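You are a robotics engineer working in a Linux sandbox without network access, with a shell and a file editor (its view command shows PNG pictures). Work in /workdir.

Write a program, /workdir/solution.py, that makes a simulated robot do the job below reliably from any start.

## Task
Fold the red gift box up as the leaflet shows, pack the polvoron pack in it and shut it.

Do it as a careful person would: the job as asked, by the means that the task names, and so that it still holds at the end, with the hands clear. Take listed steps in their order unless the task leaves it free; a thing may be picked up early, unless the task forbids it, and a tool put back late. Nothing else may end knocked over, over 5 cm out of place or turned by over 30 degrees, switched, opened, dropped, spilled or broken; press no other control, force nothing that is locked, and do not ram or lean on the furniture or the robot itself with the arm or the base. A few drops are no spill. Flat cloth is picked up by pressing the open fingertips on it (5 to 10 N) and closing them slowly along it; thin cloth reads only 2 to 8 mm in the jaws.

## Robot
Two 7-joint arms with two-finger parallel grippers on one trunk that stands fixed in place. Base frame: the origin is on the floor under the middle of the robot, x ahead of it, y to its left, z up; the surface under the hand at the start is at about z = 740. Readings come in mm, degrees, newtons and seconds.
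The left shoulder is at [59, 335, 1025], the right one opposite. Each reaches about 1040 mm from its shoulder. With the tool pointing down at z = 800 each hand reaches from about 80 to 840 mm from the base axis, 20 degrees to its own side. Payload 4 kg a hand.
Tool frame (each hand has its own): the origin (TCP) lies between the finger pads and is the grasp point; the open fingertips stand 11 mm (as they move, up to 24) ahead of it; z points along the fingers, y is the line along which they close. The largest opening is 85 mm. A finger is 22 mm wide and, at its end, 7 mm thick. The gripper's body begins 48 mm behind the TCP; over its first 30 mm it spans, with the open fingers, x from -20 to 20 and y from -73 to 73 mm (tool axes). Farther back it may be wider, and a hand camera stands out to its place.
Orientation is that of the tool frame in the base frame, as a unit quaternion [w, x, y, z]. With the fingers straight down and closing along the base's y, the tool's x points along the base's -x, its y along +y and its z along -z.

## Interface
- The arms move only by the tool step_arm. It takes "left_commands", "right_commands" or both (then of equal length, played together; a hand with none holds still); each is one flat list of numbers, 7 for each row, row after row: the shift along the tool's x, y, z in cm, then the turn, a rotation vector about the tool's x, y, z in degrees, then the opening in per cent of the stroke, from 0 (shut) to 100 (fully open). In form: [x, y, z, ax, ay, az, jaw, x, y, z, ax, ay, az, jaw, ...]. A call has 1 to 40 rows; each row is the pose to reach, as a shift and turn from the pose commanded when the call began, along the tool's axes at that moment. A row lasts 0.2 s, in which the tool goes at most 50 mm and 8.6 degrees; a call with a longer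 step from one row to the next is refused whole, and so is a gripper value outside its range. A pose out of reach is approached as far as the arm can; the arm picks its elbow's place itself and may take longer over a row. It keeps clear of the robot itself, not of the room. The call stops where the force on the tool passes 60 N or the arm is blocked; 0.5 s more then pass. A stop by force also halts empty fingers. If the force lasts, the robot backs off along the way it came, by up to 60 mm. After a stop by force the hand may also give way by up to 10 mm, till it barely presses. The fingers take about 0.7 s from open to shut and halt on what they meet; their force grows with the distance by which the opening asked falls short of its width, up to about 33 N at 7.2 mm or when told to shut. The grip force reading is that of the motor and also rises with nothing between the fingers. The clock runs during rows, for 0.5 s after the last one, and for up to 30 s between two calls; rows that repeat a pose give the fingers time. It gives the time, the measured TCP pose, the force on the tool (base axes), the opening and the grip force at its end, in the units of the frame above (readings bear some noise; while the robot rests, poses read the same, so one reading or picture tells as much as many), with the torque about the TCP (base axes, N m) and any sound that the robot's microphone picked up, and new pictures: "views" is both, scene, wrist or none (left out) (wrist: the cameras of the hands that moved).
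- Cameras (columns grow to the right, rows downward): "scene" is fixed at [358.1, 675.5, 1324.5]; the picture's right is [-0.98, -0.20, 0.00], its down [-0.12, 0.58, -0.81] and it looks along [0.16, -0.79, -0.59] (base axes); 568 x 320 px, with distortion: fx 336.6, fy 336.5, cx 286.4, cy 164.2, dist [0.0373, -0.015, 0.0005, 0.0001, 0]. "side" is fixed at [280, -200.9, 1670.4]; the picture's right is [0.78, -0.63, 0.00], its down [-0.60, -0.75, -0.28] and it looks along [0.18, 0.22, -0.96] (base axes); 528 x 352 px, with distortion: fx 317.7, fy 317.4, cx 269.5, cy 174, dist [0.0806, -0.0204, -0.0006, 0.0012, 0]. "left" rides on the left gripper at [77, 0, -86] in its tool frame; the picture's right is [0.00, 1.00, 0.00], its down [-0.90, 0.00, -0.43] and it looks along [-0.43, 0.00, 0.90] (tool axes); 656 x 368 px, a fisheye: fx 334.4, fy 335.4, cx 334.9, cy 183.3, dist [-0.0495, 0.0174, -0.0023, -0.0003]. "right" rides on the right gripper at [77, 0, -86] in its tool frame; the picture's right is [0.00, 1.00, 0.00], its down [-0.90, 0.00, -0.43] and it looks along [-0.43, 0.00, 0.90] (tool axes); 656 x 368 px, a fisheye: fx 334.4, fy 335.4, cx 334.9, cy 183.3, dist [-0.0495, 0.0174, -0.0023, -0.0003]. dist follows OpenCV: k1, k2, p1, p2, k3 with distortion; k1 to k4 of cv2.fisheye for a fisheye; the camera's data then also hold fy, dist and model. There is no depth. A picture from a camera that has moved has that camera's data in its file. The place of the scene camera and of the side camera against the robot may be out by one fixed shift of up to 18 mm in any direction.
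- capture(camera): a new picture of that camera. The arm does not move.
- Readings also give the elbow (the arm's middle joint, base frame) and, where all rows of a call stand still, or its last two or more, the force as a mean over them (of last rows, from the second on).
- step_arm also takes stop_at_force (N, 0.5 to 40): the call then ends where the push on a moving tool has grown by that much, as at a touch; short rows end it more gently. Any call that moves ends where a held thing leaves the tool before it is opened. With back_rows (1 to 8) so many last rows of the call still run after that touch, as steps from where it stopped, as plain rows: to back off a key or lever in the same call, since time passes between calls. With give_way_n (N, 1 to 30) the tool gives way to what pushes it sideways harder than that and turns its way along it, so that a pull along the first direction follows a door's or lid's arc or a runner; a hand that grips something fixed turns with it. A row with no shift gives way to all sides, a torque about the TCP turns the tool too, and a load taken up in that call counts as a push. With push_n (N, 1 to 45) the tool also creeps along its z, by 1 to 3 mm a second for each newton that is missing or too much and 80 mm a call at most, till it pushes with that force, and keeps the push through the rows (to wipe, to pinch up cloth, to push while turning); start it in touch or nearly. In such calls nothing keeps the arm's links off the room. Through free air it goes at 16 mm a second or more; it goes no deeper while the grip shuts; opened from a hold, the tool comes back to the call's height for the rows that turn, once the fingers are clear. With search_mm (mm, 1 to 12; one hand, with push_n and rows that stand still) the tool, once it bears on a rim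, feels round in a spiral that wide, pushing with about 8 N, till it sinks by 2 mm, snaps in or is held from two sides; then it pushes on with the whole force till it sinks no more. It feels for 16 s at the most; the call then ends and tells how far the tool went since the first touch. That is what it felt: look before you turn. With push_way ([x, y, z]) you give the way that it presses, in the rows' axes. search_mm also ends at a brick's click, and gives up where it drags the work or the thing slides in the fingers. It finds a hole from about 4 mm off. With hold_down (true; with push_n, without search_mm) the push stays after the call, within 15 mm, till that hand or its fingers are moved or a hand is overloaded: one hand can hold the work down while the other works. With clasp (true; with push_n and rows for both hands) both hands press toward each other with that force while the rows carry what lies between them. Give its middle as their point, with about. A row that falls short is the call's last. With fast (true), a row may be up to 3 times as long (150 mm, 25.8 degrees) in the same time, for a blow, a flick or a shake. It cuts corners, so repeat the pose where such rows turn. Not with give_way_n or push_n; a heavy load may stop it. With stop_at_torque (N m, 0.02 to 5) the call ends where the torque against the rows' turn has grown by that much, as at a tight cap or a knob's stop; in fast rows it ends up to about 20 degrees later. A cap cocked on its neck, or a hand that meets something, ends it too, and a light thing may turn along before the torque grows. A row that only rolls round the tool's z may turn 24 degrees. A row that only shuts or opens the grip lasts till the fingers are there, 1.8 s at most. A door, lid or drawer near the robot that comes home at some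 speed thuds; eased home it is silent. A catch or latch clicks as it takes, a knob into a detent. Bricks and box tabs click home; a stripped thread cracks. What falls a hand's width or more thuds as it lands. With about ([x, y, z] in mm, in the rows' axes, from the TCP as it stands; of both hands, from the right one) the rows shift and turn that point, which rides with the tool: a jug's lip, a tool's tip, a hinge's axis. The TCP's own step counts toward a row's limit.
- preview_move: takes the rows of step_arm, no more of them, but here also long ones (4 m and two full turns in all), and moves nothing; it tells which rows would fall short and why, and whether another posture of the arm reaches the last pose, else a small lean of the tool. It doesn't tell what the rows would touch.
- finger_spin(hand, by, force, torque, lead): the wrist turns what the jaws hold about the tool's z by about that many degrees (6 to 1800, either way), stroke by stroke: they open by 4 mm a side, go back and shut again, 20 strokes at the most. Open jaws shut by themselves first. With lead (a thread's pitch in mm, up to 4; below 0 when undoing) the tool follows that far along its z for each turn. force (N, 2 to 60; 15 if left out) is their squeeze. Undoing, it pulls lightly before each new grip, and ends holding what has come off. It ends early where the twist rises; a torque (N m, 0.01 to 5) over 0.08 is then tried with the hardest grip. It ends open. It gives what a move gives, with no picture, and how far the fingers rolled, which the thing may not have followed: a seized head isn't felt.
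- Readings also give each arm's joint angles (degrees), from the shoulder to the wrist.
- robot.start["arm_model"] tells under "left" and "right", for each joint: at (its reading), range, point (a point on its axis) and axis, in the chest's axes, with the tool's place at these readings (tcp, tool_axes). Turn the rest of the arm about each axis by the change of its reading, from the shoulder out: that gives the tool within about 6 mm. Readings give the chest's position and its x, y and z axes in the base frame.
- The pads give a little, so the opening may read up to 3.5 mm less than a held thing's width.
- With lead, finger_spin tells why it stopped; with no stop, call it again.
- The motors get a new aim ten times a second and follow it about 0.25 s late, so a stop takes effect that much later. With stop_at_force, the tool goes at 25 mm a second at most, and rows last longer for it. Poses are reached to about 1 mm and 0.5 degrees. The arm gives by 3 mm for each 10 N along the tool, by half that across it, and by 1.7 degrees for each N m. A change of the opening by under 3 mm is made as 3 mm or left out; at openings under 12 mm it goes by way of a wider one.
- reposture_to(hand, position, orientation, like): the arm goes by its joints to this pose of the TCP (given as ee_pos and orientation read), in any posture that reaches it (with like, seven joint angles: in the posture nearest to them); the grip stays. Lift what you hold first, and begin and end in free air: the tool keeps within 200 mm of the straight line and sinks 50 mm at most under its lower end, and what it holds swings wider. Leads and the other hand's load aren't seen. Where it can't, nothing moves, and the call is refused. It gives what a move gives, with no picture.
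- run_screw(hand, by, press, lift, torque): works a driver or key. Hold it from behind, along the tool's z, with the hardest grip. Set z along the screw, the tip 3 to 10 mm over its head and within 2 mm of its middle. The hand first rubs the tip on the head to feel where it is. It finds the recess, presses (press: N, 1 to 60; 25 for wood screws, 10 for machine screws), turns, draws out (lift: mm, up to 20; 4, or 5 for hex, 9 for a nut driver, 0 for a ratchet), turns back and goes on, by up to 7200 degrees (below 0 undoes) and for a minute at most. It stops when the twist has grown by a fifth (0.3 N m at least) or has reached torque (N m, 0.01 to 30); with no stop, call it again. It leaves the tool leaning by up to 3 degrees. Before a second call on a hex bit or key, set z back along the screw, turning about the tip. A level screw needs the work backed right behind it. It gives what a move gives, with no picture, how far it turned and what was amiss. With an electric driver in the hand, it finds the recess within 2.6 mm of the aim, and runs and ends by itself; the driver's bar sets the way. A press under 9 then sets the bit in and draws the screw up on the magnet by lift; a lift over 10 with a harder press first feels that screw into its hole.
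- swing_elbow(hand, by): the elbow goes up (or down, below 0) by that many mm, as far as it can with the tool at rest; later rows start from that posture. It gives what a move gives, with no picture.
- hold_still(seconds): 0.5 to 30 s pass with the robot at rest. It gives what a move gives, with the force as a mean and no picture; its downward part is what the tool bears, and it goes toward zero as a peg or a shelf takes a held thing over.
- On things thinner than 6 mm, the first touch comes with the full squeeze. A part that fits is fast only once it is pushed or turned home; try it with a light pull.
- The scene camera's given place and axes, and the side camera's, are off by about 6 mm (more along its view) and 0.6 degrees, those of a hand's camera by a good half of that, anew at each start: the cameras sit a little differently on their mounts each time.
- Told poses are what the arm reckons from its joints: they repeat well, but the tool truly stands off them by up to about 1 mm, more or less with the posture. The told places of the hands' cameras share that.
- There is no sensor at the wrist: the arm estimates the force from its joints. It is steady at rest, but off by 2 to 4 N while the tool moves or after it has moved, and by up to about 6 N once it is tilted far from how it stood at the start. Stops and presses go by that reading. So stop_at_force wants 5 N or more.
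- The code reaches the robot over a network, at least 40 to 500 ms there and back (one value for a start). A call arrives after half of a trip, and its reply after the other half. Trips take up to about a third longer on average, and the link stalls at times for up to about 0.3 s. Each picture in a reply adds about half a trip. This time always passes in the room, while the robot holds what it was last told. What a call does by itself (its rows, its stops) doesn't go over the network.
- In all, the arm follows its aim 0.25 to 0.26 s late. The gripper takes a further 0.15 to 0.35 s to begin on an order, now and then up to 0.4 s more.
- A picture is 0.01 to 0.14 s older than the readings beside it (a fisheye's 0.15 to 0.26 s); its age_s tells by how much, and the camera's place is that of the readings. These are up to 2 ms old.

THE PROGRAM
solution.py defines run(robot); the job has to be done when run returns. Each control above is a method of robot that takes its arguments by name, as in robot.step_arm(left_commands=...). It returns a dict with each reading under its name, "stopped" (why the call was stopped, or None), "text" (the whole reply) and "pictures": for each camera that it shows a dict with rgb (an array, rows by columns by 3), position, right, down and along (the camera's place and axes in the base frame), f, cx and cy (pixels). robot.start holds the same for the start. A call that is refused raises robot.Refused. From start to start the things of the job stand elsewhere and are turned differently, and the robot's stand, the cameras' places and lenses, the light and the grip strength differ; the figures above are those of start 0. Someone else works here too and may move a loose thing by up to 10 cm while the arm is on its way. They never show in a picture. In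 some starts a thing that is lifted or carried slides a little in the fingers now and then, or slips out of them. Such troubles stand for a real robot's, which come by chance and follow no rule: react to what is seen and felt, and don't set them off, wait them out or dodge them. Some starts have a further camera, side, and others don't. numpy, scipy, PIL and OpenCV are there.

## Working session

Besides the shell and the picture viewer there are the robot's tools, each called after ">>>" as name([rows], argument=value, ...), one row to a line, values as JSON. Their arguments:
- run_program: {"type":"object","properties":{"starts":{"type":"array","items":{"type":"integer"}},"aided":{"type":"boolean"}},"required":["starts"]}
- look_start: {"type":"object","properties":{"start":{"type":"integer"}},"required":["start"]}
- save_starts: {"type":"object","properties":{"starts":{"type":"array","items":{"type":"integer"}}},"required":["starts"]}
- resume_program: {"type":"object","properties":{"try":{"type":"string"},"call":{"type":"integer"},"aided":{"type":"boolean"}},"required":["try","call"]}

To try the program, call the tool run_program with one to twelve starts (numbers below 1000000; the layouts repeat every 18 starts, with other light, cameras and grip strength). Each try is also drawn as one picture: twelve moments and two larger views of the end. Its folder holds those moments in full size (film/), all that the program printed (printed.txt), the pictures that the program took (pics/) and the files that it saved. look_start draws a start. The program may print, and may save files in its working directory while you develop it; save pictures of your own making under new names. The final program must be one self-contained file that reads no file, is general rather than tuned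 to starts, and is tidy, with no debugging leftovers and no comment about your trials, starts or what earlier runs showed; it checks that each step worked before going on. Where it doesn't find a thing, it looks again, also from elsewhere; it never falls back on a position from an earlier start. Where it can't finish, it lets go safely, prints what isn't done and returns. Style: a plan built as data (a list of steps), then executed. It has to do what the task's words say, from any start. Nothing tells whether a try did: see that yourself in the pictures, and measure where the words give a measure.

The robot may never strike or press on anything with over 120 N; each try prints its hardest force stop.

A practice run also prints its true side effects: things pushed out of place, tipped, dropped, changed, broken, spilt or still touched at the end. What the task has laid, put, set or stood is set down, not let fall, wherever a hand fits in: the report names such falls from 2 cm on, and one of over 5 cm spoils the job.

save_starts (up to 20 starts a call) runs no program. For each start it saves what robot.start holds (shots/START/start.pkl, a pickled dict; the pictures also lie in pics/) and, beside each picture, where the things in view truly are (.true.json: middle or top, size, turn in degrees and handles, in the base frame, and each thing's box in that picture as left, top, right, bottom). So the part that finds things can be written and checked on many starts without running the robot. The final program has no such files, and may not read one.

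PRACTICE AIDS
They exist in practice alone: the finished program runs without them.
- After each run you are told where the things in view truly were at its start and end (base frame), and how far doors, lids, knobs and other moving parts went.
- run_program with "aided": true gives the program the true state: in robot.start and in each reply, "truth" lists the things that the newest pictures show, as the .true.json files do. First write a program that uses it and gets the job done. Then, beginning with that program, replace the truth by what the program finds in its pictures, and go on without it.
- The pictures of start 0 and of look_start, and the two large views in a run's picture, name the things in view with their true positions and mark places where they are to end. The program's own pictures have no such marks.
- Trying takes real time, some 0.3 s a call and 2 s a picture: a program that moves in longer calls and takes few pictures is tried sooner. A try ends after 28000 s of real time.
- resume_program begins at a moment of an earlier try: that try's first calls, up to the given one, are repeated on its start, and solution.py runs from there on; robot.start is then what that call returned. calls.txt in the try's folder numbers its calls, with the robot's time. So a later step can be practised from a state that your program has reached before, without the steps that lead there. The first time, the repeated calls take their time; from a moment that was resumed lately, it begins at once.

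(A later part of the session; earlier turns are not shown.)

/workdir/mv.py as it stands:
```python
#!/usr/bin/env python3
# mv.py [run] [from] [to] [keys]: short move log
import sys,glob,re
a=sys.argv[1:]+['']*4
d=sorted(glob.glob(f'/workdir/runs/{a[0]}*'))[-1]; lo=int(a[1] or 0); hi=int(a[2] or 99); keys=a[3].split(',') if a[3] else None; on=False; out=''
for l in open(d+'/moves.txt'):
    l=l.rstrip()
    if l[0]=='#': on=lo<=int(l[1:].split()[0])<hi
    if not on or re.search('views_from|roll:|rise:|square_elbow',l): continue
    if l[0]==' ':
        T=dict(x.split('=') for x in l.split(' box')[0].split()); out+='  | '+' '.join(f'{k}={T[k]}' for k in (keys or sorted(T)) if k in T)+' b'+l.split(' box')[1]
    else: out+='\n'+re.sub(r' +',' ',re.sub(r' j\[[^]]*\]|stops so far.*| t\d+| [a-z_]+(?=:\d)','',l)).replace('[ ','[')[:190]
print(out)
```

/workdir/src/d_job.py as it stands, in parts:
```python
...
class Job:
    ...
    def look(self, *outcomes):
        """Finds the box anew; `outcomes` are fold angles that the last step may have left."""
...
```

>>> run_program(starts=[14,0,2,3], aided=true)

```text
start 14: the program ran to its end; ended at 610 s after 306 calls; force stops 0; side effects: none; picture: runs/046_start14/film.png
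truly, at the start (base frame, mm): red gift box middle [349.0, 288.0, 741.0], turned -88.0 degrees; polvoron pack middle [380.0, -75.0, 753.0], turned -90.0 degrees; red gift box inside top [353.0, 288.0, 742.0], turned -88.0 degrees; red gift box right inner wall middle [356.0, 115.0, 741.0], turned to -0.0 degrees (shut 90.0, open 0.0); red gift box right wall top middle [355.0, 143.0, 741.0], turned to -0.0 degrees (shut 90.0, open 0.0); red gift box left inner wall middle [342.0, 461.0, 741.0], turned to -0.0 degrees (shut 90.0, open 0.0); red gift box left lid wing middle [499.0, 396.0, 741.0], turned to 0.0 degrees (shut 90.0, open 0.0); red gift box left back ear middle [420.0, 401.0, 741.0], turned to 0.0 degrees (shut 90.0, open 0.0); red gift box right outer wall middle [354.0, 171.0, 741.0], turned to -0.0 degrees (shut 90.0, open 0.0); red gift box left wall top middle [343.0, 433.0, 741.0], turned to -0.0 degrees (shut 90.0, open 0.0); red gift box right back ear middle [429.0, 181.0, 741.0], turned to 0.0 degrees (shut 90.0, open 0.0); red gift box right front ear middle [278.0, 175.0, 741.0], turned to -0.0 degrees (shut 90.0, open 0.0); red gift box left outer wall middle [344.0, 405.0, 741.0], turned to -0.0 degrees (shut 90.0, open 0.0); red gift box right lid wing middle [508.0, 193.0, 741.0], turned to 0.0 degrees (shut 90.0, open 0.0); red gift box left front ear middle [269.0, 395.0, 741.0], turned to -0.0 degrees (shut 90.0, open 0.0); red gift box lid middle [502.0, 294.0, 741.0], turned to -0.0 degrees (shut 90.0, open 0.0)
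truly, at the end (base frame, mm): red gift box middle [407.0, 139.0, 741.0], turned -90.0 degrees; polvoron pack middle [450.0, -300.0, 753.0], turned -180.0 degrees; red gift box inside top [411.0, 139.0, 742.0], turned -90.0 degrees; red gift box left lid wing middle [478.0, 241.0, 839.0], turned to 0.2 degrees (shut 90.0, open 0.0); red gift box right lid wing middle [480.0, 38.0, 839.0], turned to 0.2 degrees (shut 90.0, open 0.0); red gift box tuck flap middle [508.0, 140.0, 904.0], turned to 3.5 degrees (shut 90.0, open 0.0); red gift box right wall top middle [408.0, 50.0, 794.0], turned to 77.3 degrees (shut 90.0, open 0.0); red gift box lid middle [478.0, 140.0, 838.0], turned to -26.7 degrees (shut 90.0, open 0.0); red gift box right inner wall middle [408.0, 53.0, 769.0], turned to 101.8 degrees (shut 90.0, open 0.0); red gift box right outer wall middle [408.0, 48.0, 767.0], turned to 89.6 degrees (shut 90.0, open 0.0); red gift box left front ear middle [377.0, 229.0, 766.0], turned to 85.3 degrees (shut 90.0, open 0.0); red gift box right front ear middle [378.0, 50.0, 766.0], turned to 89.4 degrees (shut 90.0, open 0.0); red gift box left back ear middle [435.0, 229.0, 765.0], turned to 86.6 degrees (shut 90.0, open 0.0); red gift box right back ear middle [436.0, 51.0, 765.0], turned to 89.5 degrees (shut 90.0, open 0.0); red gift box left inner wall middle [406.0, 311.0, 748.0], turned to 11.7 degrees (shut 90.0, open 0.0); red gift box left wall top middle [406.0, 284.0, 741.0], turned to 3.7 degrees (shut 90.0, open 0.0)
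truly, parts that move: red gift box right inner wall turns from 90 (shut) to 0 (open) degrees: -0 at the start, -0.1 to 109.9 on the way, 101.8 at the end; red gift box right wall top turns from 90 (shut) to 0 (open) degrees: -0 at the start, -0 to 81.5 on the way, 77.3 at the end; red gift box left inner wall turns from 90 (shut) to 0 (open) degrees: -0 at the start, -0.1 to 33.1 on the way, 11.7 at the end; red gift box left lid wing turns from 90 (shut) to 0 (open) degrees: 0 at the start, 0 to 0.3 on the way, 0.2 at the end; red gift box left back ear turns from 90 (shut) to 0 (open) degrees: 0 at the start, -81.9 to 168 on the way, 86.6 at the end; red gift box right outer wall turns from 90 (shut) to 0 (open) degrees: -0 at the start, -0 to 90.1 on the way, 89.6 at the end; red gift box left wall top turns from 90 (shut) to 0 (open) degrees: -0 at the start, -0 to 18.5 on the way, 3.7 at the end; red gift box right back ear turns from 90 (shut) to 0 (open) degrees: 0 at the start, -81.9 to 169.5 on the way, 89.5 at the end
#0 take a stand n0 t0
#1 find the box and the pack n2 t16
  look n11 ok=True sh1.00/0.99 box 352,289,-88 err [2.6 1.3 0. ] 
  pack [380.1 -74.1 -90.6] (380.0, -75.0, 753.0, -90.0, 0)
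#2 feel the table n11 t25
  look n20 ok=True sh1.00/0.99 box 350,289,-88 err [1.4 0.8 0. ] 
#3 put the pack aside n20 t51
  pack [381.2 -75.6 -91.1] (380.0, -75.0, 753.0, -90.0, 0)
  pack [382.  -75.5 -91.1] (380.0, -75.0, 753.0, -90.0, 0)
  pack [ 449.5 -301.9  179.6] (450.0, -300.0, 753.0, -180.0, 0)
#4 calibrate the cameras n35 t74
  look n46 ok=True sh1.00/0.99 box 357,70,-87 err [ 0.5  0.  -0.4] 
  look n56 ok=True sh1.00/0.99 box 369,36,-48 err [-0.3  0.1 -0.3] 
  look n68 ok=True sh1.00/0.99 box 408,27,-2 err [-1.1  0.2 -0.8] 
#5 lift the tuck's edge n85 t156
  look n101 ok=True sh1.00/0.99 box 410,26,-2 err [0.9 0.3 0.1] tu=17(16)
#6 lift the front wall's edge n101 t181
  look n116 ok=True sh0.97/0.99 box 410,27,-2 err [0.9 0.  0.1] fr=18(17)
#7 raise the front wall n116 t204
  look n132 ok=True sh0.98/0.99 box 410,31,-2 err [0.9 0.  0.1] fr=87(85) LFE=-37(-34) RFE=-34(-34)
#8 raise the back wall n132 t233
  look n152 ok=True sh0.91/0.99 box 410,25,-3 err [ 2.5 -0.3 -0.5] fr=87(84) ba=86(85) li=-29(-29) tu=1(3) LBE=-47(-41) RBE=-39(-41)
#9 lift the right end's edge n152 t275
  look n166 ok=True sh0.71/0.97 box 406,131,-90 err [ 2.   0.5 -0.2] 
  look n183 ok=True sh0.77/0.97 box 406,136,-90 err [ 0.6  1.  -0.5] RT=0(11) RI=14(5)
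#10 lift the left end's edge n183 t334
  look n200 ok=True sh0.72/0.97 box 407,131,-90 err [ 1.5 -0.3 -0.6] LI=16(12) RT=1(11) RI=14(5)
#11 fold the right ears in n200 t363
  look n218 ok=True sh0.94/0.98 box 407,130,-90 err [ 1.9 -0.7 -0.6] RT=1(11) RI=15(5) RFE=90(85) RBE=95(87)
#12 fold the left ears in n218 t410
  look n237 ok=True sh0.94/0.98 box 406,131,-90 err [ 0.4  0.1 -0.6] LFE=88(85) LBE=91(87) RT=1(11) RI=14(5) RBE=95(87)
#13 raise and lock the right end n237 t462
  look n263 ok=True sh0.67/0.97 box 406,133,-90 err [-0.4  0.7 -0.5] RO=122(90) RT=-20(77) RI=-1(102)
  look n284 ok=True sh0.67/0.97 box 406,137,-90 err [ 0.4  0.1 -0.7] RO=93(90) RT=88(79) RI=90(100) RFE=82(89)
  look n306 ok=True sh0.90/0.98 box 407,140,-90 err [-0.   0.9  0.2] RO=93(90) RT=88(77) RI=90(102) RFE=81(89)
NOT DONE raise and lock the right end

start 0: the program ran to its end; ended at 859 s after 384 calls; force stops 0; side effects: none; picture: runs/046_start0/film.png
truly, at the start (base frame, mm): red gift box middle [474.0, 133.0, 741.0], turned -123.0 degrees; polvoron pack middle [485.0, -272.0, 753.0], turned -91.0 degrees; red gift box inside top [477.0, 131.0, 742.0], turned -123.0 degrees; red gift box left outer wall middle [538.0, 231.0, 741.0], turned to -0.0 degrees (shut 90.0, open 0.0); red gift box left wall top middle [554.0, 254.0, 741.0], turned to -0.0 degrees (shut 90.0, open 0.0); red gift box left front ear middle [472.0, 267.0, 741.0], turned to -0.0 degrees (shut 90.0, open 0.0); red gift box left back ear middle [598.0, 184.0, 741.0], turned to 0.0 degrees (shut 90.0, open 0.0); red gift box front wall middle [410.0, 175.0, 741.0], turned to 0.0 degrees (shut 90.0, open 0.0); red gift box left inner wall middle [569.0, 277.0, 741.0], turned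 to -0.0 degrees (shut 90.0, open 0.0); red gift box back wall middle [539.0, 91.0, 741.0], turned to -0.0 degrees (shut 90.0, open 0.0); red gift box left lid wing middle [659.0, 133.0, 741.0], turned to 0.0 degrees (shut 90.0, open 0.0); red gift box lid middle [602.0, 49.0, 741.0], turned to -0.0 degrees (shut 90.0, open 0.0); red gift box right outer wall middle [410.0, 35.0, 741.0], turned to -0.0 degrees (shut 90.0, open 0.0); red gift box right front ear middle [350.0, 82.0, 741.0], turned to -0.0 degrees (shut 90.0, open 0.0); red gift box right back ear middle [476.0, -1.0, 741.0], turned to 0.0 degrees (shut 90.0, open 0.0); red gift box right wall top middle [394.0, 12.0, 741.0], turned to -0.0 degrees (shut 90.0, open 0.0)
truly, at the end (base frame, mm): red gift box middle [413.0, 127.0, 741.0], turned -85.0 degrees; polvoron pack middle [405.0, 120.0, 755.0], turned -87.0 degrees; red gift box inside top [417.0, 127.0, 742.0], turned -85.0 degrees; red gift box right wall top middle [420.0, 38.0, 793.0], turned to 89.8 degrees (shut 90.0, open 0.0); red gift box left wall top middle [406.0, 215.0, 793.0], turned to 93.4 degrees (shut 90.0, open 0.0); red gift box right lid wing middle [418.0, 45.0, 773.0], turned to 90.6 degrees (shut 90.0, open 0.0); red gift box right back ear middle [448.0, 41.0, 765.0], turned to 89.4 degrees (shut 90.0, open 0.0); red gift box right outer wall middle [420.0, 36.0, 767.0], turned to 89.5 degrees (shut 90.0, open 0.0); red gift box right inner wall middle [420.0, 41.0, 768.0], turned to 89.4 degrees (shut 90.0, open 0.0); red gift box lid middle [413.0, 127.0, 792.0], turned to 89.5 degrees (shut 90.0, open 0.0); red gift box right front ear middle [391.0, 36.0, 766.0], turned to 89.4 degrees (shut 90.0, open 0.0); red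 gift box left back ear middle [434.0, 217.0, 765.0], turned to 89.5 degrees (shut 90.0, open 0.0); red gift box left lid wing middle [405.0, 209.0, 773.0], turned to 90.5 degrees (shut 90.0, open 0.0); red gift box left outer wall middle [405.0, 218.0, 767.0], turned to 89.5 degrees (shut 90.0, open 0.0); red gift box left inner wall middle [406.0, 212.0, 767.0], turned to 85.8 degrees (shut 90.0, open 0.0); red gift box back wall middle [463.0, 131.0, 767.0], turned to 91.2 degrees (shut 90.0, open 0.0)
truly, parts that move: red gift box left outer wall turns from 90 (shut) to 0 (open) degrees: -0 at the start, -0.1 to 90.5 on the way, 89.5 at the end; red gift box left wall top turns from 90 (shut) to 0 (open) degrees: -0 at the start, -0 to 103.2 on the way, 93.4 at the end; red gift box left front ear turns from 90 (shut) to 0 (open) degrees: -0 at the start, -72.5 to 166.6 on the way, 89.4 at the end; red gift box left back ear turns from 90 (shut) to 0 (open) degrees: 0 at the start, -81.9 to 165.7 on the way, 89.5 at the end; red gift box front wall turns from 90 (shut) to 0 (open) degrees: 0 at the start, -1.5 to 163.6 on the way, 89.2 at the end; red gift box left inner wall turns from 90 (shut) to 0 (open) degrees: -0 at the start, -0.1 to 108 on the way, 85.8 at the end; red gift box back wall turns from 90 (shut) to 0 (open) degrees: -0 at the start, -0.2 to 169.8 on the way, 91.2 at the end; red gift box left lid wing turns from 90 (shut) to 0 (open) degrees: 0 at the start, 0 to 172 on the way, 90.5 at the end
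 box 378,101,-125 err [-0.9 -1.3 -0.7] 
  look n58 ok=True sh0.99/0.99 box 359,56,-72 err [-0.2 -1.4 -0.3] 
  look n69 ok=True sh1.00/0.99 box 379,32,-37 err [-0.5 -1.4  0.3] 
  look n81 ok=True sh0.99/0.99 box 404,23,-1 err [-0.2 -1.6  0.2] 
#5 lift the tuck's edge n98 t205
  look n114 ok=True sh0.99/0.99 box 403,23,-1 err [-1.4 -0.2  0. ] tu=18(18)
#6 lift the front wall's edge n114 t234
  look n129 ok=True sh0.99/0.99 box 403,24,-1 err [-1.  -1.3  0.3] fr=20(21)
#7 raise the front wall n129 t261
  look n145 ok=True sh0.97/0.99 box 403,28,-1 err [-1.2 -1.   0.2] fr=89(86) LFE=-37(-35) RFE=-36(-35)
#8 raise the back wall n145 t294
  look n165 ok=True sh0.94/0.99 box 402,21,-2 err [-1.1 -0.8  0.2] fr=89(86) ba=82(83) li=-21(-27) tu=-10(4) LBE=-44(-42) RBE=-39(-42)
#9 lift the right end's edge n165 t342
  look n179 ok=True sh0.72/0.97 box 404,129,-90 err [-0.8 -0.1 -0.1] tu=-9(4)
  look n196 ok=True sh0.72/0.98 box 403,131,-91 err [-0.5 -0.4 -0.6] tu=-8(4) RI=17(16)
#10 lift the left end's edge n196 t410
  look n213 ok=True sh0.73/0.98 box 405,125,-89 err [-0.  -0.9 -0.5] tu=-7(4) LT=-0(12) LI=22(4)
#11 fold the right ears in n213 t445
  look n231 ok=True sh0.96/0.98 box 405,125,-89 err [-0.6 -1.3 -0.5] tu=-7(4) LT=-0(12) LI=21(4) RFE=84(88) RBE=95(89)
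#12 fold the left ears in n231 t499
  look n250 ok=True sh0.97/0.99 box 405,125,-90 err [-0.7 -1.2 -0.5] tu=-6(4) LT=-1(12) LI=21(4) LFE=88(87) LBE=93(86)
#13 raise and lock the right end n250 t556
  look n276 ok=True sh0.88/0.98 box 406,124,-89 err [-1.3 -0.7 -0.5] tu=-4(4) LT=-1(12) LI=21(4) LBE=93(86) RO=90(90) RT=88(90) RI=90(89)
#14 raise and lock the left end n276 t617
  look n300 ok=True sh0.91/0.99 box 408,123,-89 err [-0.6 -2.2 -0.2] tu=-3(4) LO=89(90) LT=88(94) LI=90(86)
#15 put the pack into the box n300 t671
  pack [ 450.6 -301.2  179. ] (451.0, -300.0, 753.0, -180.0, 0)
  pack [ 451.2 -301.1  179.1] (451.0, -300.0, 753.0, -180.0, 0)
  pack [410.3 120.2 -90.8] (410.0, 121.0, 755.0, -90.0, 0)
  look n321 ok=True sh0.91/0.98 box 413,126,-87 err [-1.  -1.5 -0.3] tu=-3(4) LT=88(94)
#16 fold the right wing in n321 t715
  look n339 ok=True sh0.86/0.98 box 413,125,-87 err [-0.9 -0.6  0. ] li=-14(-18) tu=-1(7) LT=88(94) RW=98(91)
#17 fold the left wing in n339 t754
  look n358 ok=True sh0.87/0.98 box 414,125,-86 err [-0.2 -1.   0.7] li=-17(-18) LW=97(91) RW=97(91)
#18 shut the lid n358 t797
  look n384 ok=True sh0.99/0.98 box 412,125,-86 err [-1.4 -1.8 -0.8] li=91(90) tu=97 LW=97(90) RW=97(91)
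DONE 857.9

start 2: the program ran to its end; ended at 624 s after 307 calls; force stops 1, the hardest at 60 N; side effects: none; picture: runs/046_start2/film.png
truly, at the start (base frame, mm): red gift box middle [473.0, 268.0, 741.0], turned -124.0 degrees; polvoron pack middle [480.0, -125.0, 753.0], turned -90.0 degrees; red gift box inside top [477.0, 265.0, 742.0], turned -124.0 degrees; red gift box left front ear middle [474.0, 401.0, 741.0], turned to -0.0 degrees (shut 90.0, open 0.0); red gift box left wall top middle [556.0, 387.0, 741.0], turned to -0.0 degrees (shut 90.0, open 0.0); red gift box left outer wall middle [539.0, 364.0, 741.0], turned to -0.0 degrees (shut 90.0, open 0.0); red gift box left inner wall middle [571.0, 410.0, 741.0], turned to -0.0 degrees (shut 90.0, open 0.0); red gift box left back ear middle [598.0, 316.0, 741.0], turned to 0.0 degrees (shut 90.0, open 0.0); red gift box front wall middle [410.0, 311.0, 741.0], turned to 0.0 degrees (shut 90.0, open 0.0); red gift box back wall middle [537.0, 224.0, 741.0], turned to -0.0 degrees (shut 90.0, open 0.0); red gift box right inner wall middle [375.0, 125.0, 741.0], turned to -0.0 degrees (shut 90.0, open 0.0); red gift box left lid wing middle [658.0, 264.0, 741.0], turned to 0.0 degrees (shut 90.0, open 0.0); red gift box right wall top middle [391.0, 148.0, 741.0], turned to -0.0 degrees (shut 90.0, open 0.0); red gift box right back ear middle [473.0, 134.0, 741.0], turned to 0.0 degrees (shut 90.0, open 0.0); red gift box right front ear middle [349.0, 219.0, 741.0], turned to -0.0 degrees (shut 90.0, open 0.0); red gift box right outer wall middle [407.0, 171.0, 741.0], turned to -0.0 degrees (shut 90.0, open 0.0)
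truly, at the end (base frame, mm): red gift box middle [411.0, 140.0, 741.0], turned -89.0 degrees; polvoron pack middle [450.0, -300.0, 753.0], turned -179.0 degrees; red gift box inside top [415.0, 140.0, 742.0], turned -89.0 degrees; red gift box left lid wing middle [482.0, 243.0, 839.0], turned to 0.3 degrees (shut 90.0, open 0.0); red gift box right lid wing middle [484.0, 39.0, 839.0], turned to 0.2 degrees (shut 90.0, open 0.0); red gift box tuck flap middle [512.0, 141.0, 905.0], turned to 6.6 degrees (shut 90.0, open 0.0); red gift box right wall top middle [412.0, 51.0, 793.0], turned to 85.2 degrees (shut 90.0, open 0.0); red gift box lid middle [483.0, 141.0, 838.0], turned to -26.3 degrees (shut 90.0, open 0.0); red gift box right outer wall middle [412.0, 49.0, 767.0], turned to 89.5 degrees (shut 90.0, open 0.0); red gift box left front ear middle [379.0, 229.0, 767.0], turned to 86.5 degrees (shut 90.0, open 0.0); red gift box right inner wall middle [412.0, 54.0, 768.0], turned to 94.0 degrees (shut 90.0, open 0.0); red gift box right front ear middle [382.0, 51.0, 767.0], turned to 89.4 degrees (shut 90.0, open 0.0); red gift box left back ear middle [438.0, 231.0, 765.0], turned to 84.9 degrees (shut 90.0, open 0.0); red gift box right back ear middle [441.0, 52.0, 765.0], turned to 89.4 degrees (shut 90.0, open 0.0); red gift box left inner wall middle [409.0, 312.0, 749.0], turned to 17.0 degrees (shut 90.0, open 0.0); red gift box left wall top middle [409.0, 285.0, 741.0], turned to 0.3 degrees (shut 90.0, open 0.0)
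truly, parts that move: red gift box left front ear turns from 90 (shut) to 0 (open) degrees: -0 at the start, -72.6 to 168 on the way, 86.5 at the end; red gift box left wall top turns from 90 (shut) to 0 (open) degrees: -0 at the start, -0 to 13.1 on the way, 0.3 at the end; red gift box left outer wall turns from 90 (shut) to 0 (open) degrees: -0 at the start, -0.1 to 1.9 on the way, -0 at the end; red gift box left inner wall turns from 90 (shut) to 0 (open) degrees: -0 at the start, -0.1 to 40.7 on the way, 17 at the end; red gift box left back ear turns from 90 (shut) to 0 (open) degrees: 0 at the start, -81.9 to 165.5 on the way, 84.9 at the end; red gift box front wall turns from 90 (shut) to 0 (open) degrees: 0 at the start, -0.6 to 163.6 on the way, 86.8 at the end; red gift box back wall turns from 90 (shut) to 0 (open) degrees: -0 at the start, -0.1 to 170 on the way, 90.7 at the end; red gift box right inner wall turns from 90 (shut) to 0 (open) degrees: -0 at the start, -0.1 to 110.6 on the way, 94 at the end
-0.2 -1.1 -0.3] 
#3 put the pack aside n20 t55
  pack [ 482.1 -125.3  -90.4] (480.0, -125.0, 753.0, -90.0, 0)
  pack [ 481.5 -124.7  -91.3] (480.0, -125.0, 753.0, -90.0, 0)
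  pack [ 450.4 -301.9 -179.1] (450.0, -300.0, 753.0, -179.0, 0)
#4 calibrate the cameras n35 t80
  look n47 ok=True sh1.00/0.99 box 383,114,-123 err [-0.  -1.5  0.1] 
  look n58 ok=True sh1.00/0.99 box 365,62,-64 err [ 0.3 -2.6  0.6] 
  look n70 ok=True sh0.99/0.99 box 401,22,-0 err [-1.6 -2.6  0.6] 
#5 lift the tuck's edge n87 t175
  look n103 ok=True sh1.00/0.99 box 402,24,-0 err [-1.3 -0.   0.6] tu=17(18)
#6 lift the front wall's edge n103 t200
  look n119 ok=True sh0.99/0.99 box 402,25,-0 err [-1.3  0.3  0.6] fr=18(17)
#7 raise the front wall n119 t225
  look n135 ok=True sh0.98/0.99 box 402,29,-0 err [-1.3 -0.5 -0.4] fr=88(85) LFE=-37(-34) RFE=-36(-34)
#8 raise the back wall n135 t255
  look n155 ok=True sh0.90/0.99 box 401,23,-1 err [-1.1 -0.6  0.1] fr=88(85) ba=86(84) li=-30(-27) tu=9(6) LBE=-50(-41) RBE=-40(-41)
#9 lift the right end's edge n155 t300
  look n169 ok=True sh0.74/0.98 box 405,130,-90 err [ 0.  -0.4  0.3] LBE=-50(-37)
  look n186 ok=True sh0.83/0.98 box 404,133,-90 err [-0.6 -1.  -0. ] LBE=-50(-37) RI=16(11)
#10 lift the left end's edge n186 t361
  look n203 ok=True sh0.72/0.98 box 406,129,-89 err [-0.5 -0.9 -0.3] LI=16(17) LBE=-49(-37)
#11 fold the right ears in n203 t391
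  look n221 ok=True sh0.95/0.99 box 406,129,-89 err [-0.4 -1.2 -0.2] LBE=-49(-37) RFE=90(86) RBE=94(86)
#12 fold the left ears in n221 t439
  look n240 ok=True sh0.98/0.99 box 406,129,-89 err [-0.2 -0.9 -0.3] LFE=88(86) LBE=92(85) RBE=94(86)
#13 raise and lock the right end n240 t491
  look n266 ok=True sh0.76/0.98 box 408,128,-89 err [ 0.7 -2.   1. ] LBE=92(85) RO=51(51) RT=72(50) RI=78(62) RBE=94(87)
  ! 276 t570 lock_end:1070 L[-86.1  -0.9   1.9] F[1 2 2] w22.8 g2 j[ -1  40 -28 121  39  28 123] stopped in row 4 (left hand): the force on the tool passed its limit at 60 N (the readings stops so far: 1, the hardest at 60 N
Trouble while trying to raise and lock the right end: stopped in row 4 (left hand): the force on the tool passed its limit at 60 N (the readings are from after the stop); the commanded pose is now the measured one
  look n285 ok=True sh0.75/0.99 box 409,137,-89 err [ 0.3 -1.2  0. ] LBE=92(85) RO=52(52) RT=70(51) RI=46(62) RBE=94(87)
  look n307 ok=True sh0.78/0.99 box 412,138,-89 err [ 0.6 -1.6  0.3] LBE=92(85) RO=92(90) RT=88(85) RI=90(94)
NOT DONE raise and lock the right end

start 3: the program ran to its end; ended at 695 s after 340 calls; force stops 0; side effects: none; picture: runs/046_start3/film.png
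truly, at the start (base frame, mm): red gift box middle [441.0, 284.0, 741.0], turned -96.0 degrees; polvoron pack middle [433.0, -95.0, 753.0], turned -91.0 degrees; red gift box inside top [445.0, 284.0, 742.0], turned -96.0 degrees; red gift box right inner wall middle [423.0, 113.0, 741.0], turned to -0.0 degrees (shut 90.0, open 0.0); red gift box right wall top middle [426.0, 140.0, 741.0], turned to -0.0 degrees (shut 90.0, open 0.0); red gift box right outer wall middle [429.0, 168.0, 741.0], turned to -0.0 degrees (shut 90.0, open 0.0); red gift box right front ear middle [355.0, 183.0, 741.0], turned to -0.0 degrees (shut 90.0, open 0.0); red gift box left inner wall middle [459.0, 456.0, 741.0], turned to -0.0 degrees (shut 90.0, open 0.0); red gift box left wall top middle [457.0, 429.0, 741.0], turned to -0.0 degrees (shut 90.0, open 0.0); red gift box right back ear middle [505.0, 167.0, 741.0], turned to 0.0 degrees (shut 90.0, open 0.0); red gift box left outer wall middle [454.0, 401.0, 741.0], turned to -0.0 degrees (shut 90.0, open 0.0); red gift box left front ear middle [378.0, 402.0, 741.0], turned to -0.0 degrees (shut 90.0, open 0.0); red gift box left back ear middle [528.0, 386.0, 741.0], turned to 0.0 degrees (shut 90.0, open 0.0); red gift box right lid wing middle [584.0, 167.0, 741.0], turned to 0.0 degrees (shut 90.0, open 0.0); red gift box front wall middle [365.0, 293.0, 741.0], turned to 0.0 degrees (shut 90.0, open 0.0); red gift box left lid wing middle [606.0, 369.0, 741.0], turned to 0.0 degrees (shut 90.0, open 0.0)
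truly, at the end (base frame, mm): red gift box middle [418.0, 131.0, 741.0], turned -90.0 degrees; polvoron pack middle [450.0, -300.0, 753.0], turned -179.0 degrees; red gift box inside top [422.0, 131.0, 742.0], turned -90.0 degrees; red gift box left lid wing middle [489.0, 232.0, 840.0], turned to 0.2 degrees (shut 90.0, open 0.0); red gift box right lid wing middle [488.0, 29.0, 840.0], turned to 0.2 degrees (shut 90.0, open 0.0); red gift box tuck flap middle [515.0, 130.0, 906.0], turned to 5.6 degrees (shut 90.0, open 0.0); red gift box right wall top middle [418.0, 42.0, 793.0], turned to 89.9 degrees (shut 90.0, open 0.0); red gift box lid middle [488.0, 130.0, 839.0], turned to -25.4 degrees (shut 90.0, open 0.0); red gift box left inner wall middle [419.0, 292.0, 772.0], turned to 45.2 degrees (shut 90.0, open 0.0); red gift box left front ear middle [390.0, 221.0, 765.0], turned to 85.4 degrees (shut 90.0, open 0.0); red gift box left back ear middle [447.0, 221.0, 765.0], turned to 85.6 degrees (shut 90.0, open 0.0); red gift box right outer wall middle [418.0, 40.0, 767.0], turned to 89.5 degrees (shut 90.0, open 0.0); red gift box right inner wall middle [418.0, 45.0, 768.0], turned to 89.3 degrees (shut 90.0, open 0.0); red gift box left wall top middle [419.0, 275.0, 751.0], turned to -0.1 degrees (shut 90.0, open 0.0); red gift box right front ear middle [389.0, 42.0, 765.0], turned to 89.5 degrees (shut 90.0, open 0.0); red gift box right back ear middle [446.0, 42.0, 765.0], turned to 89.5 degrees (shut 90.0, open 0.0)
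truly, parts that move: red gift box right inner wall turns from 90 (shut) to 0 (open) degrees: -0 at the start, -0.1 to 105.7 on the way, 89.3 at the end; red gift box right wall top turns from 90 (shut) to 0 (open) degrees: -0 at the start, -0 to 101.5 on the way, 89.9 at the end; red gift box right outer wall turns from 90 (shut) to 0 (open) degrees: -0 at the start, -0.1 to 90.4 on the way, 89.5 at the end; red gift box right front ear turns from 90 (shut) to 0 (open) degrees: -0 at the start, -72.9 to 166.6 on the way, 89.5 at the end; red gift box left inner wall turns from 90 (shut) to 0 (open) degrees: -0 at the start, -0.2 to 107.7 on the way, 45.2 at the end; red gift box left wall top turns from 90 (shut) to 0 (open) degrees: -0 at the start, -1.3 to 12.4 on the way, -0.1 at the end; red gift box right back ear turns from 90 (shut) to 0 (open) degrees: 0 at the start, -81.9 to 167.8 on the way, 89.5 at the end; red gift box left outer wall turns from 90 (shut) to 0 (open) degrees: -0 at the start, -0 to 51.6 on the way, 10.4 at the end
.0, 0)
#4 calibrate the cameras n35 t76
  look n45 ok=True sh1.00/0.99 box 365,90,-96 err [-0.2  0.3 -0.2] 
  look n56 ok=True sh1.00/0.99 box 363,38,-54 err [-0.3 -0.2 -0.2] 
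  look n68 ok=True sh0.99/0.99 box 407,25,-1 err [-0.5 -0.2  0.3] 
#5 lift the tuck's edge n85 t163
  look n101 ok=True sh0.99/0.99 box 408,24,-1 err [0.6 0.  0.2] tu=17(18)
#6 lift the front wall's edge n101 t189
  look n116 ok=True sh0.97/0.99 box 407,26,-1 err [0.5 0.6 0.2] fr=21(21)
#7 raise the front wall n116 t212
  look n132 ok=True sh0.96/0.99 box 408,30,-1 err [-0.2  1.1 -0. ] fr=88(85) LFE=-37(-34) RFE=-35(-34)
#8 raise the back wall n132 t243
  look n152 ok=True sh0.95/0.99 box 407,24,-2 err [-0.2  0.2 -0.5] fr=88(85) ba=83(83) li=-26(-26) tu=5(5) LBE=-45(-41) RBE=-39(-41)
#9 lift the right end's edge n152 t286
  look n166 ok=True sh0.71/0.97 box 406,130,-90 err [ 0.8  0.1 -0.2] LBE=-43(-37)
  look n183 ok=True sh0.78/0.97 box 406,134,-91 err [0.6 0.6 0.3] RT=0(12) RI=14(5)
#10 lift the left end's edge n183 t349
  look n200 ok=True sh0.73/0.97 box 405,129,-90 err [ 0.4  0.4 -0.3] LI=16(17) RT=0(12) RI=14(5)
#11 fold the right ears in n200 t379
  look n218 ok=True sh0.96/0.98 box 406,129,-90 err [ 0.5 -0.  -0.3] RT=1(12) RI=14(5) RFE=86(86) RBE=94(86)
#12 fold the left ears in n218 t426
  look n237 ok=True sh0.94/0.98 box 405,129,-90 err [ 0.3  0.1 -0.3] LFE=88(85) LBE=89(86) RT=0(12) RI=14(5) RBE=94(86)
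#13 raise and lock the right end n237 t481
  ! 251 t518 lock_end:1068 R[77.1  0.  40.7] F[ 0 -1  1] w30.7 g0 j[ 35  46 -22  90  21  48 115] stopped in row 14 (right hand): the held thing left the tool; the commanded pose is now th 
  look n264 ok=True sh0.93/0.99 box 405,131,-91 err [-0.9  0.7 -0.6] RO=91(90) RT=87(91) RI=90(88)
#14 raise and lock the left end n264 t537
  ! 278 t573 lock_end:1072 L[-78.5   0.5  18.9] F[-1  0  4] w24.8 g0 j[-20  51 -60 120  64  48 101] stopped in row 8 (left hand): the held thing left the tool; the commanded pose is now the  
  look n289 ok=True sh0.94/0.97 box 412,131,-90 err [0.3 0.1 0.4] LO=9 LT=10(1) LI=34(43) LBE=89(73)
  look n314 ok=True sh0.96/0.97 box 416,131,-90 err [0.9 0.2 0.1] LO=6 LT=7(-0) LI=39(46) LBE=89(69)
  ! 329 t679 lock_end:1072 L[-80.1  -0.8  11.1] F[-1 -1  3] w23.9 g0 j[-19  52 -58 119  63  49 102] stopped in row 8 (left hand): the held thing left the tool; the commanded pose is now the  
  look n340 ok=True sh0.95/0.98 box 419,131,-90 err [ 0.6 -0.5 -0.2] LO=10 LT=4(-0) LI=42(45)
NOT DONE raise and lock the left end
```

```bash
cd /workdir; grep -n "" solution.py | sed -n '1040,1082p' | cut -c1-100; for s in 14 0; do ./mv.py 046_start$s 13 14 | head -22; done
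```

```text
1040:        at = (s * 90.8, 0, CARD / 2) + 52 * ray(wall) + 4.7 * ray(wall + bend / 2) + reach * ra
1041:        return tip._replace(at=at - push * (CARD / 2 + 3.5 * abs(tip.axes[:, 1] @ push)))
1042:
1043:    def astride(z, opening, x=88.4):
1044:        return Tip((s * x, 0, z), -90, opening=opening)
1045:
1046:    # Pinching the far ears and drawing them down holds the box, and both long walls upright.
1047:    job.approach({other: astride(70, 36, -90), hand: outer(215, 100, 45, 0)})
1048:    job.move(other, astride(17, 36, -90), step=15)
1049:    job.move(other, astride(17, 0, -89), hold=3)
1050:    if job.arms.width(other) < 0.5:
1051:        raise Trouble("the jaws missed the far ears")
1052:    job.move(other, astride(6 if other in job.clicked else -4, 0, -89), step=6)
1053:    if job[f"{side} outer"] < 12:
1054:        job.move(hand, outer(225, 45, 50, 30), outer(210, 6.5, 50, 30))
1055:        job.move(hand, outer(184, 6.5, 50, 30), behind(8, 22, 27, 50, 30, -1), behind(25, 32, 2
1056:                 behind(42, 42, 27, 45, 30, -1), step=10)
1057:        job.move(hand, behind(25, 25, 30, 50, 30, -1), outer(185, 25, 50, 30), outer(215, 35, 5
1058:    # The crease beside the outer wall has to give before the next one, so it is ironed first.
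1059:    if job[f"{side} outer"] < 35:
1060:        job.move(hand, outer(215, 35, 50, 0), outer(215, 22, 50, 0), step=20)
1061:        job.move(hand, behind(10, 15, 36, 50, 0), behind(25, 30, 36, 50, 0), behind(45, 35, 30,
1062:                 behind(70, 30, 20, 48, 0), behind(89, 35, 14, 40, 0), outer(87, 62, 15, 0), st
1063:    else:
1064:        job.move(hand, outer(180, 25, 45, 0), step=20)
1065:        job.move(hand, outer(130, 22, 45, 0), outer(104, 42, 35, 0), outer(97, 53, 25, 0), oute
1066:    job.move(hand, outer(86, 49, -5, 0), step=6, hold=2)
1067:    job.move(hand, outer(88, 62, 10, 0), outer(115, 70, 30, 0), outer(150, 45, 45, 44), step=15
1068:    job.move(hand, behind(60, 62, 35, 45, 45), behind(72, 70, 33, 42, 48), outer(93, 42, 35, 44
1069:             outer(92.5, 42, 18, 37), outer(92.5, 38, 0, 31), step=10)
1070:    job.move(other, astride(0, 24, -85), astride(-8, 24, -85), step=6, hold=3)   # the walls ma
1071:    job.arms.sounds.clear()
1072:    job.move(hand, outer(92.5, 24, 0, 25), outer(92.5, 11, 0, 25), step=6, hold=2)
1073:    job.move(hand, outer(92.5, 12, 0, 18), astride(16, 0), step=6, hold=4)
1074:    job.move(hand, astride(-9, 0), step=4, hold=3)
1075:    job.move(hand, astride(12, 30), step=6, hold=3)
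1076:    job.move(hand, astride(100, 30), step=20)
1077:    job.move(other, astride(10, 30, -88), astride(90, 30, -88), step=20)
1078:    if job.arms.heard("click"):
1079:        job.clicked.add(side)
1080:        job.known.update(end_ears(side, 90), front=90, back=90)
1081:
1082:

#13 raise and lock the right end
240:611 L[-89.7 -0.5 69.7] F[1 0 -2] w36.0 g0 R[215.1 -0.8 99.7] F[1 1 -1] w0.0 g30
241:1048 L[-90. 0.3 17.4] F[1 -1 0] w36.0 g0
242:1049 L[-88.9 0.4 17.3] F[2 -1 0] w2.0 g30
243:1052 L[-87.8 0.7 5.2] F[1 -5 23] w2.0 g31
244:1054 R[199.9 -0.7 18. ] F[-1 2 1] w29.9 g0
245:1055 R[125.1 -0.1 80. ] F[2 3 -1] w29.9 g0
246:1057 R[205.3 -0.9 46.6] F[1 3 -2] w29.9 g0
247:1060 R[215. -0.7 22. ] F[2 2 3] w0.0 g29
248:1061 R[87.2 -0.6 63.2] F[3 1 1] w0.0 g30
249:1066 R[85.2 0.2 54.4] F[3 -2 10] w0.0 g27
250:1067 R[135.3 -0. 60.9] F[4 3 0] w44.0 g0
251:1068 R[76.3 0.3 39.8] F[2 2 3] w30.8 g1
252:1070 L[-84.9 0.7 1. ] F[0 -4 21] w26.0 g4
253:1072 R[80.4 -0.7 11. ] F[-1 1 1] w24.8 g0
254:1073 R[88.5 -0.1 14.9] F[-1 1 -2] w6.5 g37
255:1074 R[88.2 -0. 13.4] F[10 -9 41] w6.5 g37
256:1075 R[88.6 -0.1 12.2] F[2 0 -1] w30.4 g0
257:1076 R[88.3 -0.2 100.4] F[2 3 -2] w30.4 g0
258:1077 L[-88.2 -0.2 90. ] F[0 0 -1] w30.4 g0
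264:611 L[-89.8 -0.3 70. ] F[2 -1 -1] w36.0 g0 R[214.3 -0.6 99.8] F[0 2 0] w0.0 g30

#13 raise and lock the right end
253:611 L[-90.1 0.1 70. ] F[1 1 0] w35.7 g0 R[215.3 0.6 99.9] F[-1 0 0] w0.0 g27
254:1048 L[-90.2 -0.4 17.1] F[0 0 -2] w35.7 g0
255:1049 L[-89.3 -0. 17.1] F[1 1 -1] w2.1 g27
256:1052 L[-88.7 0.5 5.3] F[-2 -3 22] w2.1 g26
257:1054 R[200.1 -0.5 18.1] F[-1 0 -1] w30.0 g0
258:1055 R[124.5 0. 79.5] F[0 0 -2] w30.0 g0
259:1057 R[205.5 -0. 46.8] F[-1 -1 -1] w30.0 g0
260:1060 R[214.3 -0.1 21.5] F[1 0 -1] w0.0 g26
261:1061 R[86.9 -0.4 63.6] F[3 -1 2] w0.0 g26
262:1066 R[84.8 0.4 54.6] F[2 -2 11] w0.0 g23
263:1067 R[134.5 0.2 60.9] F[0 -1 0] w44.1 g0
264:1068 R[75.5 0.3 40.8] F[0 -2 4] w30.9 g1
265:1070 L[-84.4 0.3 1.2] F[-1 -3 20] w24.8 g2
266:1072 R[79.5 -0.3 10.7] F[0 0 2] w24.8 g0
267:1073 R[88.5 0.1 14.7] F[-1 -1 0] w6.3 g32
268:1074 R[88.4 0.4 12.5] F[10 -8 42] w6.3 g33 heard: click
269:1075 R[88.7 0.1 11.8] F[1 0 -1] w30.0 g0
270:1076 R[88.5 0.2 100.6] F[0 -1 -1] w30.0 g0
271:1077 L[-88. -0.2 90.1] F[-2 -1 -2] w30.0 g0
```

```bash
cd /workdir && ./mv.py 046_start2 13 14 | cut -c1-130; ./mv.py 046_start3 13 15 | cut -c1-130 | head -42; python3 - <<'E'
import pickle,glob
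for f in sorted(glob.glob('/workdir/runs/046_start*/look[23]*.pkl')):
    L=pickle.load(open(f,'rb')); T=L['truth']
    if 236<L['n']<310: print(f[18:],{''.join(w[0] for w in k.split()):round(v) for k,v in T.items() if k in('front','back','right outer','right top','right inner','left outer','left top','left inner') or 'ear' in k})
E
```

```text
#13 raise and lock the right end
243:611 L[-89.8 -0.6 70.3] F[-1 1 -2] w36.5 g0 R[214.8 -0.3 100.2] F[1 -1 1] w0.0 g34
244:1048 L[-89.7 0.3 17.3] F[-1 2 -1] w36.5 g0
245:1049 L[-89.7 0.1 17.5] F[-1 2 -1] w2.1 g36
246:1052 L[-88.2 0.6 5.6] F[-2 -1 23] w2.1 g36
247:1054 R[199.9 -0.8 17.9] F[0 1 2] w30.0 g0
248:1055 R[125.2 0.1 79.8] F[2 -1 2] w30.0 g0
249:1057 R[205.3 -0.3 46.8] F[2 0 2] w30.0 g0
250:1060 R[214.9 -0.2 22.3] F[2 0 2] w0.0 g34
251:1061 R[87.1 -0.5 63.5] F[3 -1 2] w0.0 g33
252:1066 R[85.1 0.8 54.2] F[1 1 9] w0.0 g32
253:1067 R[134.5 -0.4 61. ] F[2 -1 1] w44.1 g0
254:1068 R[76.2 0. 41.8] F[1 0 5] w30.0 g0
255:1070 L[-83.9 0.3 0.8] F[-1 -2 22] w24.3 g3
256:1072 R[80.4 -0.9 11.2] F[0 0 1] w23.9 g0
257:1073 R[88.3 0.2 15.2] F[-1 1 -2] w6.5 g42
258:1074 R[88. 0.4 13.5] F[11 -8 43] w6.5 g41
259:1075 R[88.5 -0.1 12.2] F[1 1 -1] w30.0 g0
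260:1076 R[89. -0. 100.8] F[0 0 1] w30.0 g0
261:1077 L[-88. -0.1 90.5] F[0 1 -3] w30.4 g0
267:611 L[-89.6 -0. 70.4] F[0 0 0] w35.5 g0 R[214.5 -0.2 100.1] F[4 -1 3] w0.0 g34
268:1048 L[-89.8 -0.4 16.8] F[1 1 -1] w35.5 g0
269:1049 L[-89.5 0.3 17.4] F[0 1 -1] w2.1 g36
270:1052 L[-88.1 1.4 11.7] F[0 -4 38] w2.1 g36
271:1064 R[180. -0.2 24.8] F[1 -1 1] w0.0 g34
272:1065 R[94.7 -0.5 54.3] F[4 1 -1] w0.0 g34
273:1066 R[94.6 -0.2 52.4] F[15 -2 7] w0.0 g34
274:1067 R[134.3 0. 61.2] F[1 0 0] w43.5 g0
275:1068 R[75.7 -0.1 42.3] F[0 -2 6] w30.4 g2
276:1070 L[-86.1 -0.9 1.9] F[1 2 2] w22.8 g2 stopped in row 4 (left hand): the force on the tool passed its limit at 60 N (the rea
277:668 L[-85.6 -1.1 1.8] F[0 3 0] w43.5 g0 
278:668 L[-85.2 -0.6 72.1] F[1 1 -2] w43.5 g0 
279:668 R[75.8 0.6 39.6] F[0 1 2] w50.7 g1 
280:668 R[76.1 -0. 110. ] F[0 0 1] w50.7 g0 
287:611 L[-89.1 -0.4 69.2] F[0 2 0] w35.9 g0 R[214.8 -1. 99.4] F[1 -1 2] w0.0 g27 
288:1048 L[-89.4 0.2 16.7] F[0 2 -2] w35.9 g0 
289:1049 L[-88.3 -0.2 16.8] F[0 2 -2] w2.1 g36 
290:1052 L[-87.5 0.8 11.2] F[0 -3 35] w2.1 g36 
291:1064 R[180.3 -0.4 25.1] F[1 0 2] w0.0 g28 
292:1065 R[95.5 -0.8 54.2] F[7 0 -1] w0.0 g27 
293:1066 R[95.9 0.3 51.3] F[17 -1 8] w0.0 g28 
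294:1067 R[134.6 -1.1 60.4] F[1 -1 1] w44.1 g0 
295:1068 R[76.1 0.7 43.1] F[3 0 5] w31.2 g1 
296:1070 L[-83.2 0.3 1. ] F[0 -4 21] w24.9 g3 
297:1072 R[80.3 -0.7 11.1] F[-1 -1 1] w26.4 g0 
298:1073 R[85.6 -0.4 15.2] F[-7 2 0] w6.5 g42 
299:1074 R[85.6 0. 13.9] F[6 -9 40] w6.5 g42 
300:1075 R[88.3 -0.5 11.7] F[-1 0 0] w29.6 g0 
301:1076 R[88.3 -0.1 100.1] F[0 -1 0] w29.6 g0 
302:1077 L[-87.8 0.2 90. ] F[2 0 -2] w30.4 g0 

#13 raise and lock the right end
240:611 L[-89.4 -0.3 70.2] F[-1 -1 -1] w35.6 g0 R[214.8 -0.2 99.8] F[2 1 2] w0.0 g32
241:1048 L[-89.8 0.2 17.3] F[-1 0 0] w35.6 g0
242:1049 L[-89.4 0.1 17.2] F[0 -1 0] w1.9 g34
243:1052 L[-88.3 0.6 5.2] F[-1 -3 21] w1.9 g33
244:1054 R[200.3 -0.4 18. ] F[1 1 1] w30.1 g0
245:1055 R[125.8 -0.1 79.4] F[3 1 0] w30.1 g0
246:1057 R[205. -0.3 46.9] F[2 1 0] w30.1 g0
247:1060 R[215.4 -0.5 22.2] F[1 1 1] w0.0 g33
248:1061 R[87.7 -0.4 63.5] F[3 0 2] w0.0 g32
249:1066 R[85. 0.2 54.3] F[3 -2 11] w0.0 g29
250:1067 R[135. -0.5 61. ] F[0 1 0] w44.3 g0
251:1068 R[77.1 0. 40.7] F[0 -1 1] w30.7 g0 stopped in row 14 (right hand): the held thing left the tool; the commanded pose is no
252:1068 R[76.8 0.1 38.1] F[1 0 2] w30.7 g0
253:1070 L[-84.2 1.4 1.6] F[-1 0 4] w23.9 g0
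254:1072 R[80.2 0.7 10.2] F[2 0 2] w24.5 g1
255:1073 R[88.5 -0.2 14.6] F[-1 1 -3] w6.5 g28
256:1074 R[87.8 0.7 10.7] F[10 -8 38] w6.5 g27 heard: click
257:1075 R[88.1 0.4 11.2] F[0 0 -2] w30.1 g0
258:1076 R[88.2 0.3 99.5] F[0 0 -2] w30.1 g0
259:1077 L[-87.4 -0.3 98.9] F[0 -1 1] w30.1 g0
#14 raise and lock the left end
265:611 L[-214.4 0.1 108.3] F[-2 -1 1] w0.0 g32 R[90. -0. 69.3] F[0 1 1] w36.0 g0
266:1048 R[89.8 0.4 16.3] F[2 -1 -1] w36.0 g0
267:1049 R[88.9 0.1 16.4] F[1 0 -1] w6.5 g40
268:1052 R[88.7 0.2 16.4] F[7 -4 20] w6.5 g40
269:1054 L[-199.3 0.5 26.6] F[-2 -1 2] w30.1 g0
270:1055 L[-123.9 -0. 87.9] F[-2 -1 2] w30.1 g1
271:1057 L[-204.9 0.8 55.5] F[-2 -2 2] w30.1 g0
272:1060 L[-214.1 0.2 30.8] F[-1 -1 1] w0.0 g32
273:1061 L[-86.6 -0.2 71.3] F[-2 -2 1] w0.0 g32
274:1066 L[-85.4 0.8 57.8] F[-1 0 0] w0.0 g32
275:1067 L[-133.7 0.5 69.8] F[-3 -2 1] w44.3 g0
276:1068 L[-76.8 0.6 46.7] F[-1 -1 -1] w30.4 g0
277:1070 R[81.9 1.6 -0.1] F[1 -2 14] w25.1 g2
278:1072 L[-78.5 0.5 18.9] F[-1 0 4] w24.8 g0 stopped in row 8 (left hand): the held thing left the tool; the commanded pose is no
279:1072 L[-80.1 0.1 10.9] F[-1 -1 0] w24.8 g0
280:1073 L[-88.4 0.5 15.5] F[0 -1 1] w1.9 g33
281:1074 L[-87.7 1. 11.8] F[-4 -7 53] w1.9 g33
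282:1075 L[-88.2 0. 12. ] F[0 -1 1] w29.4 g0
283:1076 L[-88.3 -0.2 100.1] F[-1 -1 0] w29.4 g0
start0/look250.pkl {'lfe': 87, 'rfe': 88, 'lbe': 86, 'rbe': 89, 'li': 4, 'ri': 16, 'lt': 12, 'rt': 0, 'lo': 0}
start0/look276.pkl {'rt': 90, 'ro': 90, 'ri': 89, 'rfe': 89, 'lfe': 87, 'lbe': 86, 'rbe': 90, 'li': 4, 'lt': 12}
start0/look300.pkl {'rt': 90, 'lt': 94, 'lo': 90, 'ro': 90, 'ri': 89, 'li': 86, 'rfe': 89, 'lfe': 89, 'lbe': 89}
start14/look237.pkl {'lfe': 85, 'rfe': 85, 'lbe': 87, 'rbe': 87, 'ri': 5, 'li': 12, 'lt': 4, 'rt': 11, 'lo': 0}
start14/look263.pkl {'rt': 77, 'ri': 102, 'ro': 90, 'lfe': 85, 'rfe': 89, 'lbe': 87, 'rbe': 90, 'li': 12, 'lt': 4}
start14/look284.pkl {'rt': 79, 'lfe': 86, 'ri': 100, 'ro': 90, 'rfe': 89, 'lbe': 87, 'rbe': 90, 'li': 12, 'lt': 4}
start14/look306.pkl {'rt': 77, 'ri': 102, 'ro': 90, 'lfe': 85, 'rfe': 89, 'lbe': 87, 'rbe': 90, 'li': 12, 'lt': 4}
start2/look240.pkl {'lfe': 86, 'rfe': 86, 'lbe': 85, 'rbe': 86, 'li': 17, 'ri': 11, 'lt': 0, 'rt': 5, 'lo': 0}
start2/look266.pkl {'ri': 62, 'rt': 50, 'rfe': 86, 'lfe': 86, 'ro': 51, 'lbe': 85, 'rbe': 87, 'li': 17, 'lt': 0}
start2/look285.pkl {'ri': 62, 'rt': 51, 'lfe': 86, 'lbe': 85, 'rfe': 86, 'ro': 52, 'rbe': 87, 'li': 17, 'lt': 0}
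start2/look307.pkl {'rt': 85, 'ro': 90, 'ri': 94, 'lfe': 86, 'rfe': 89, 'lbe': 85, 'rbe': 89, 'li': 17, 'lt': 0}
start3/look237.pkl {'lfe': 85, 'rfe': 86, 'lbe': 86, 'rbe': 86, 'ri': 5, 'li': 17, 'rt': 12, 'lt': 0, 'lo': 0}
start3/look264.pkl {'rt': 91, 'ro': 90, 'ri': 88, 'rfe': 89, 'rbe': 89, 'lfe': 85, 'lbe': 85, 'li': 17, 'lt': 0}
start3/look289.pkl {'rt': 90, 'li': 43, 'lfe': 85, 'lbe': 73, 'ro': 90, 'ri': 89, 'rfe': 90, 'lt': 1, 'rbe': 89}
```

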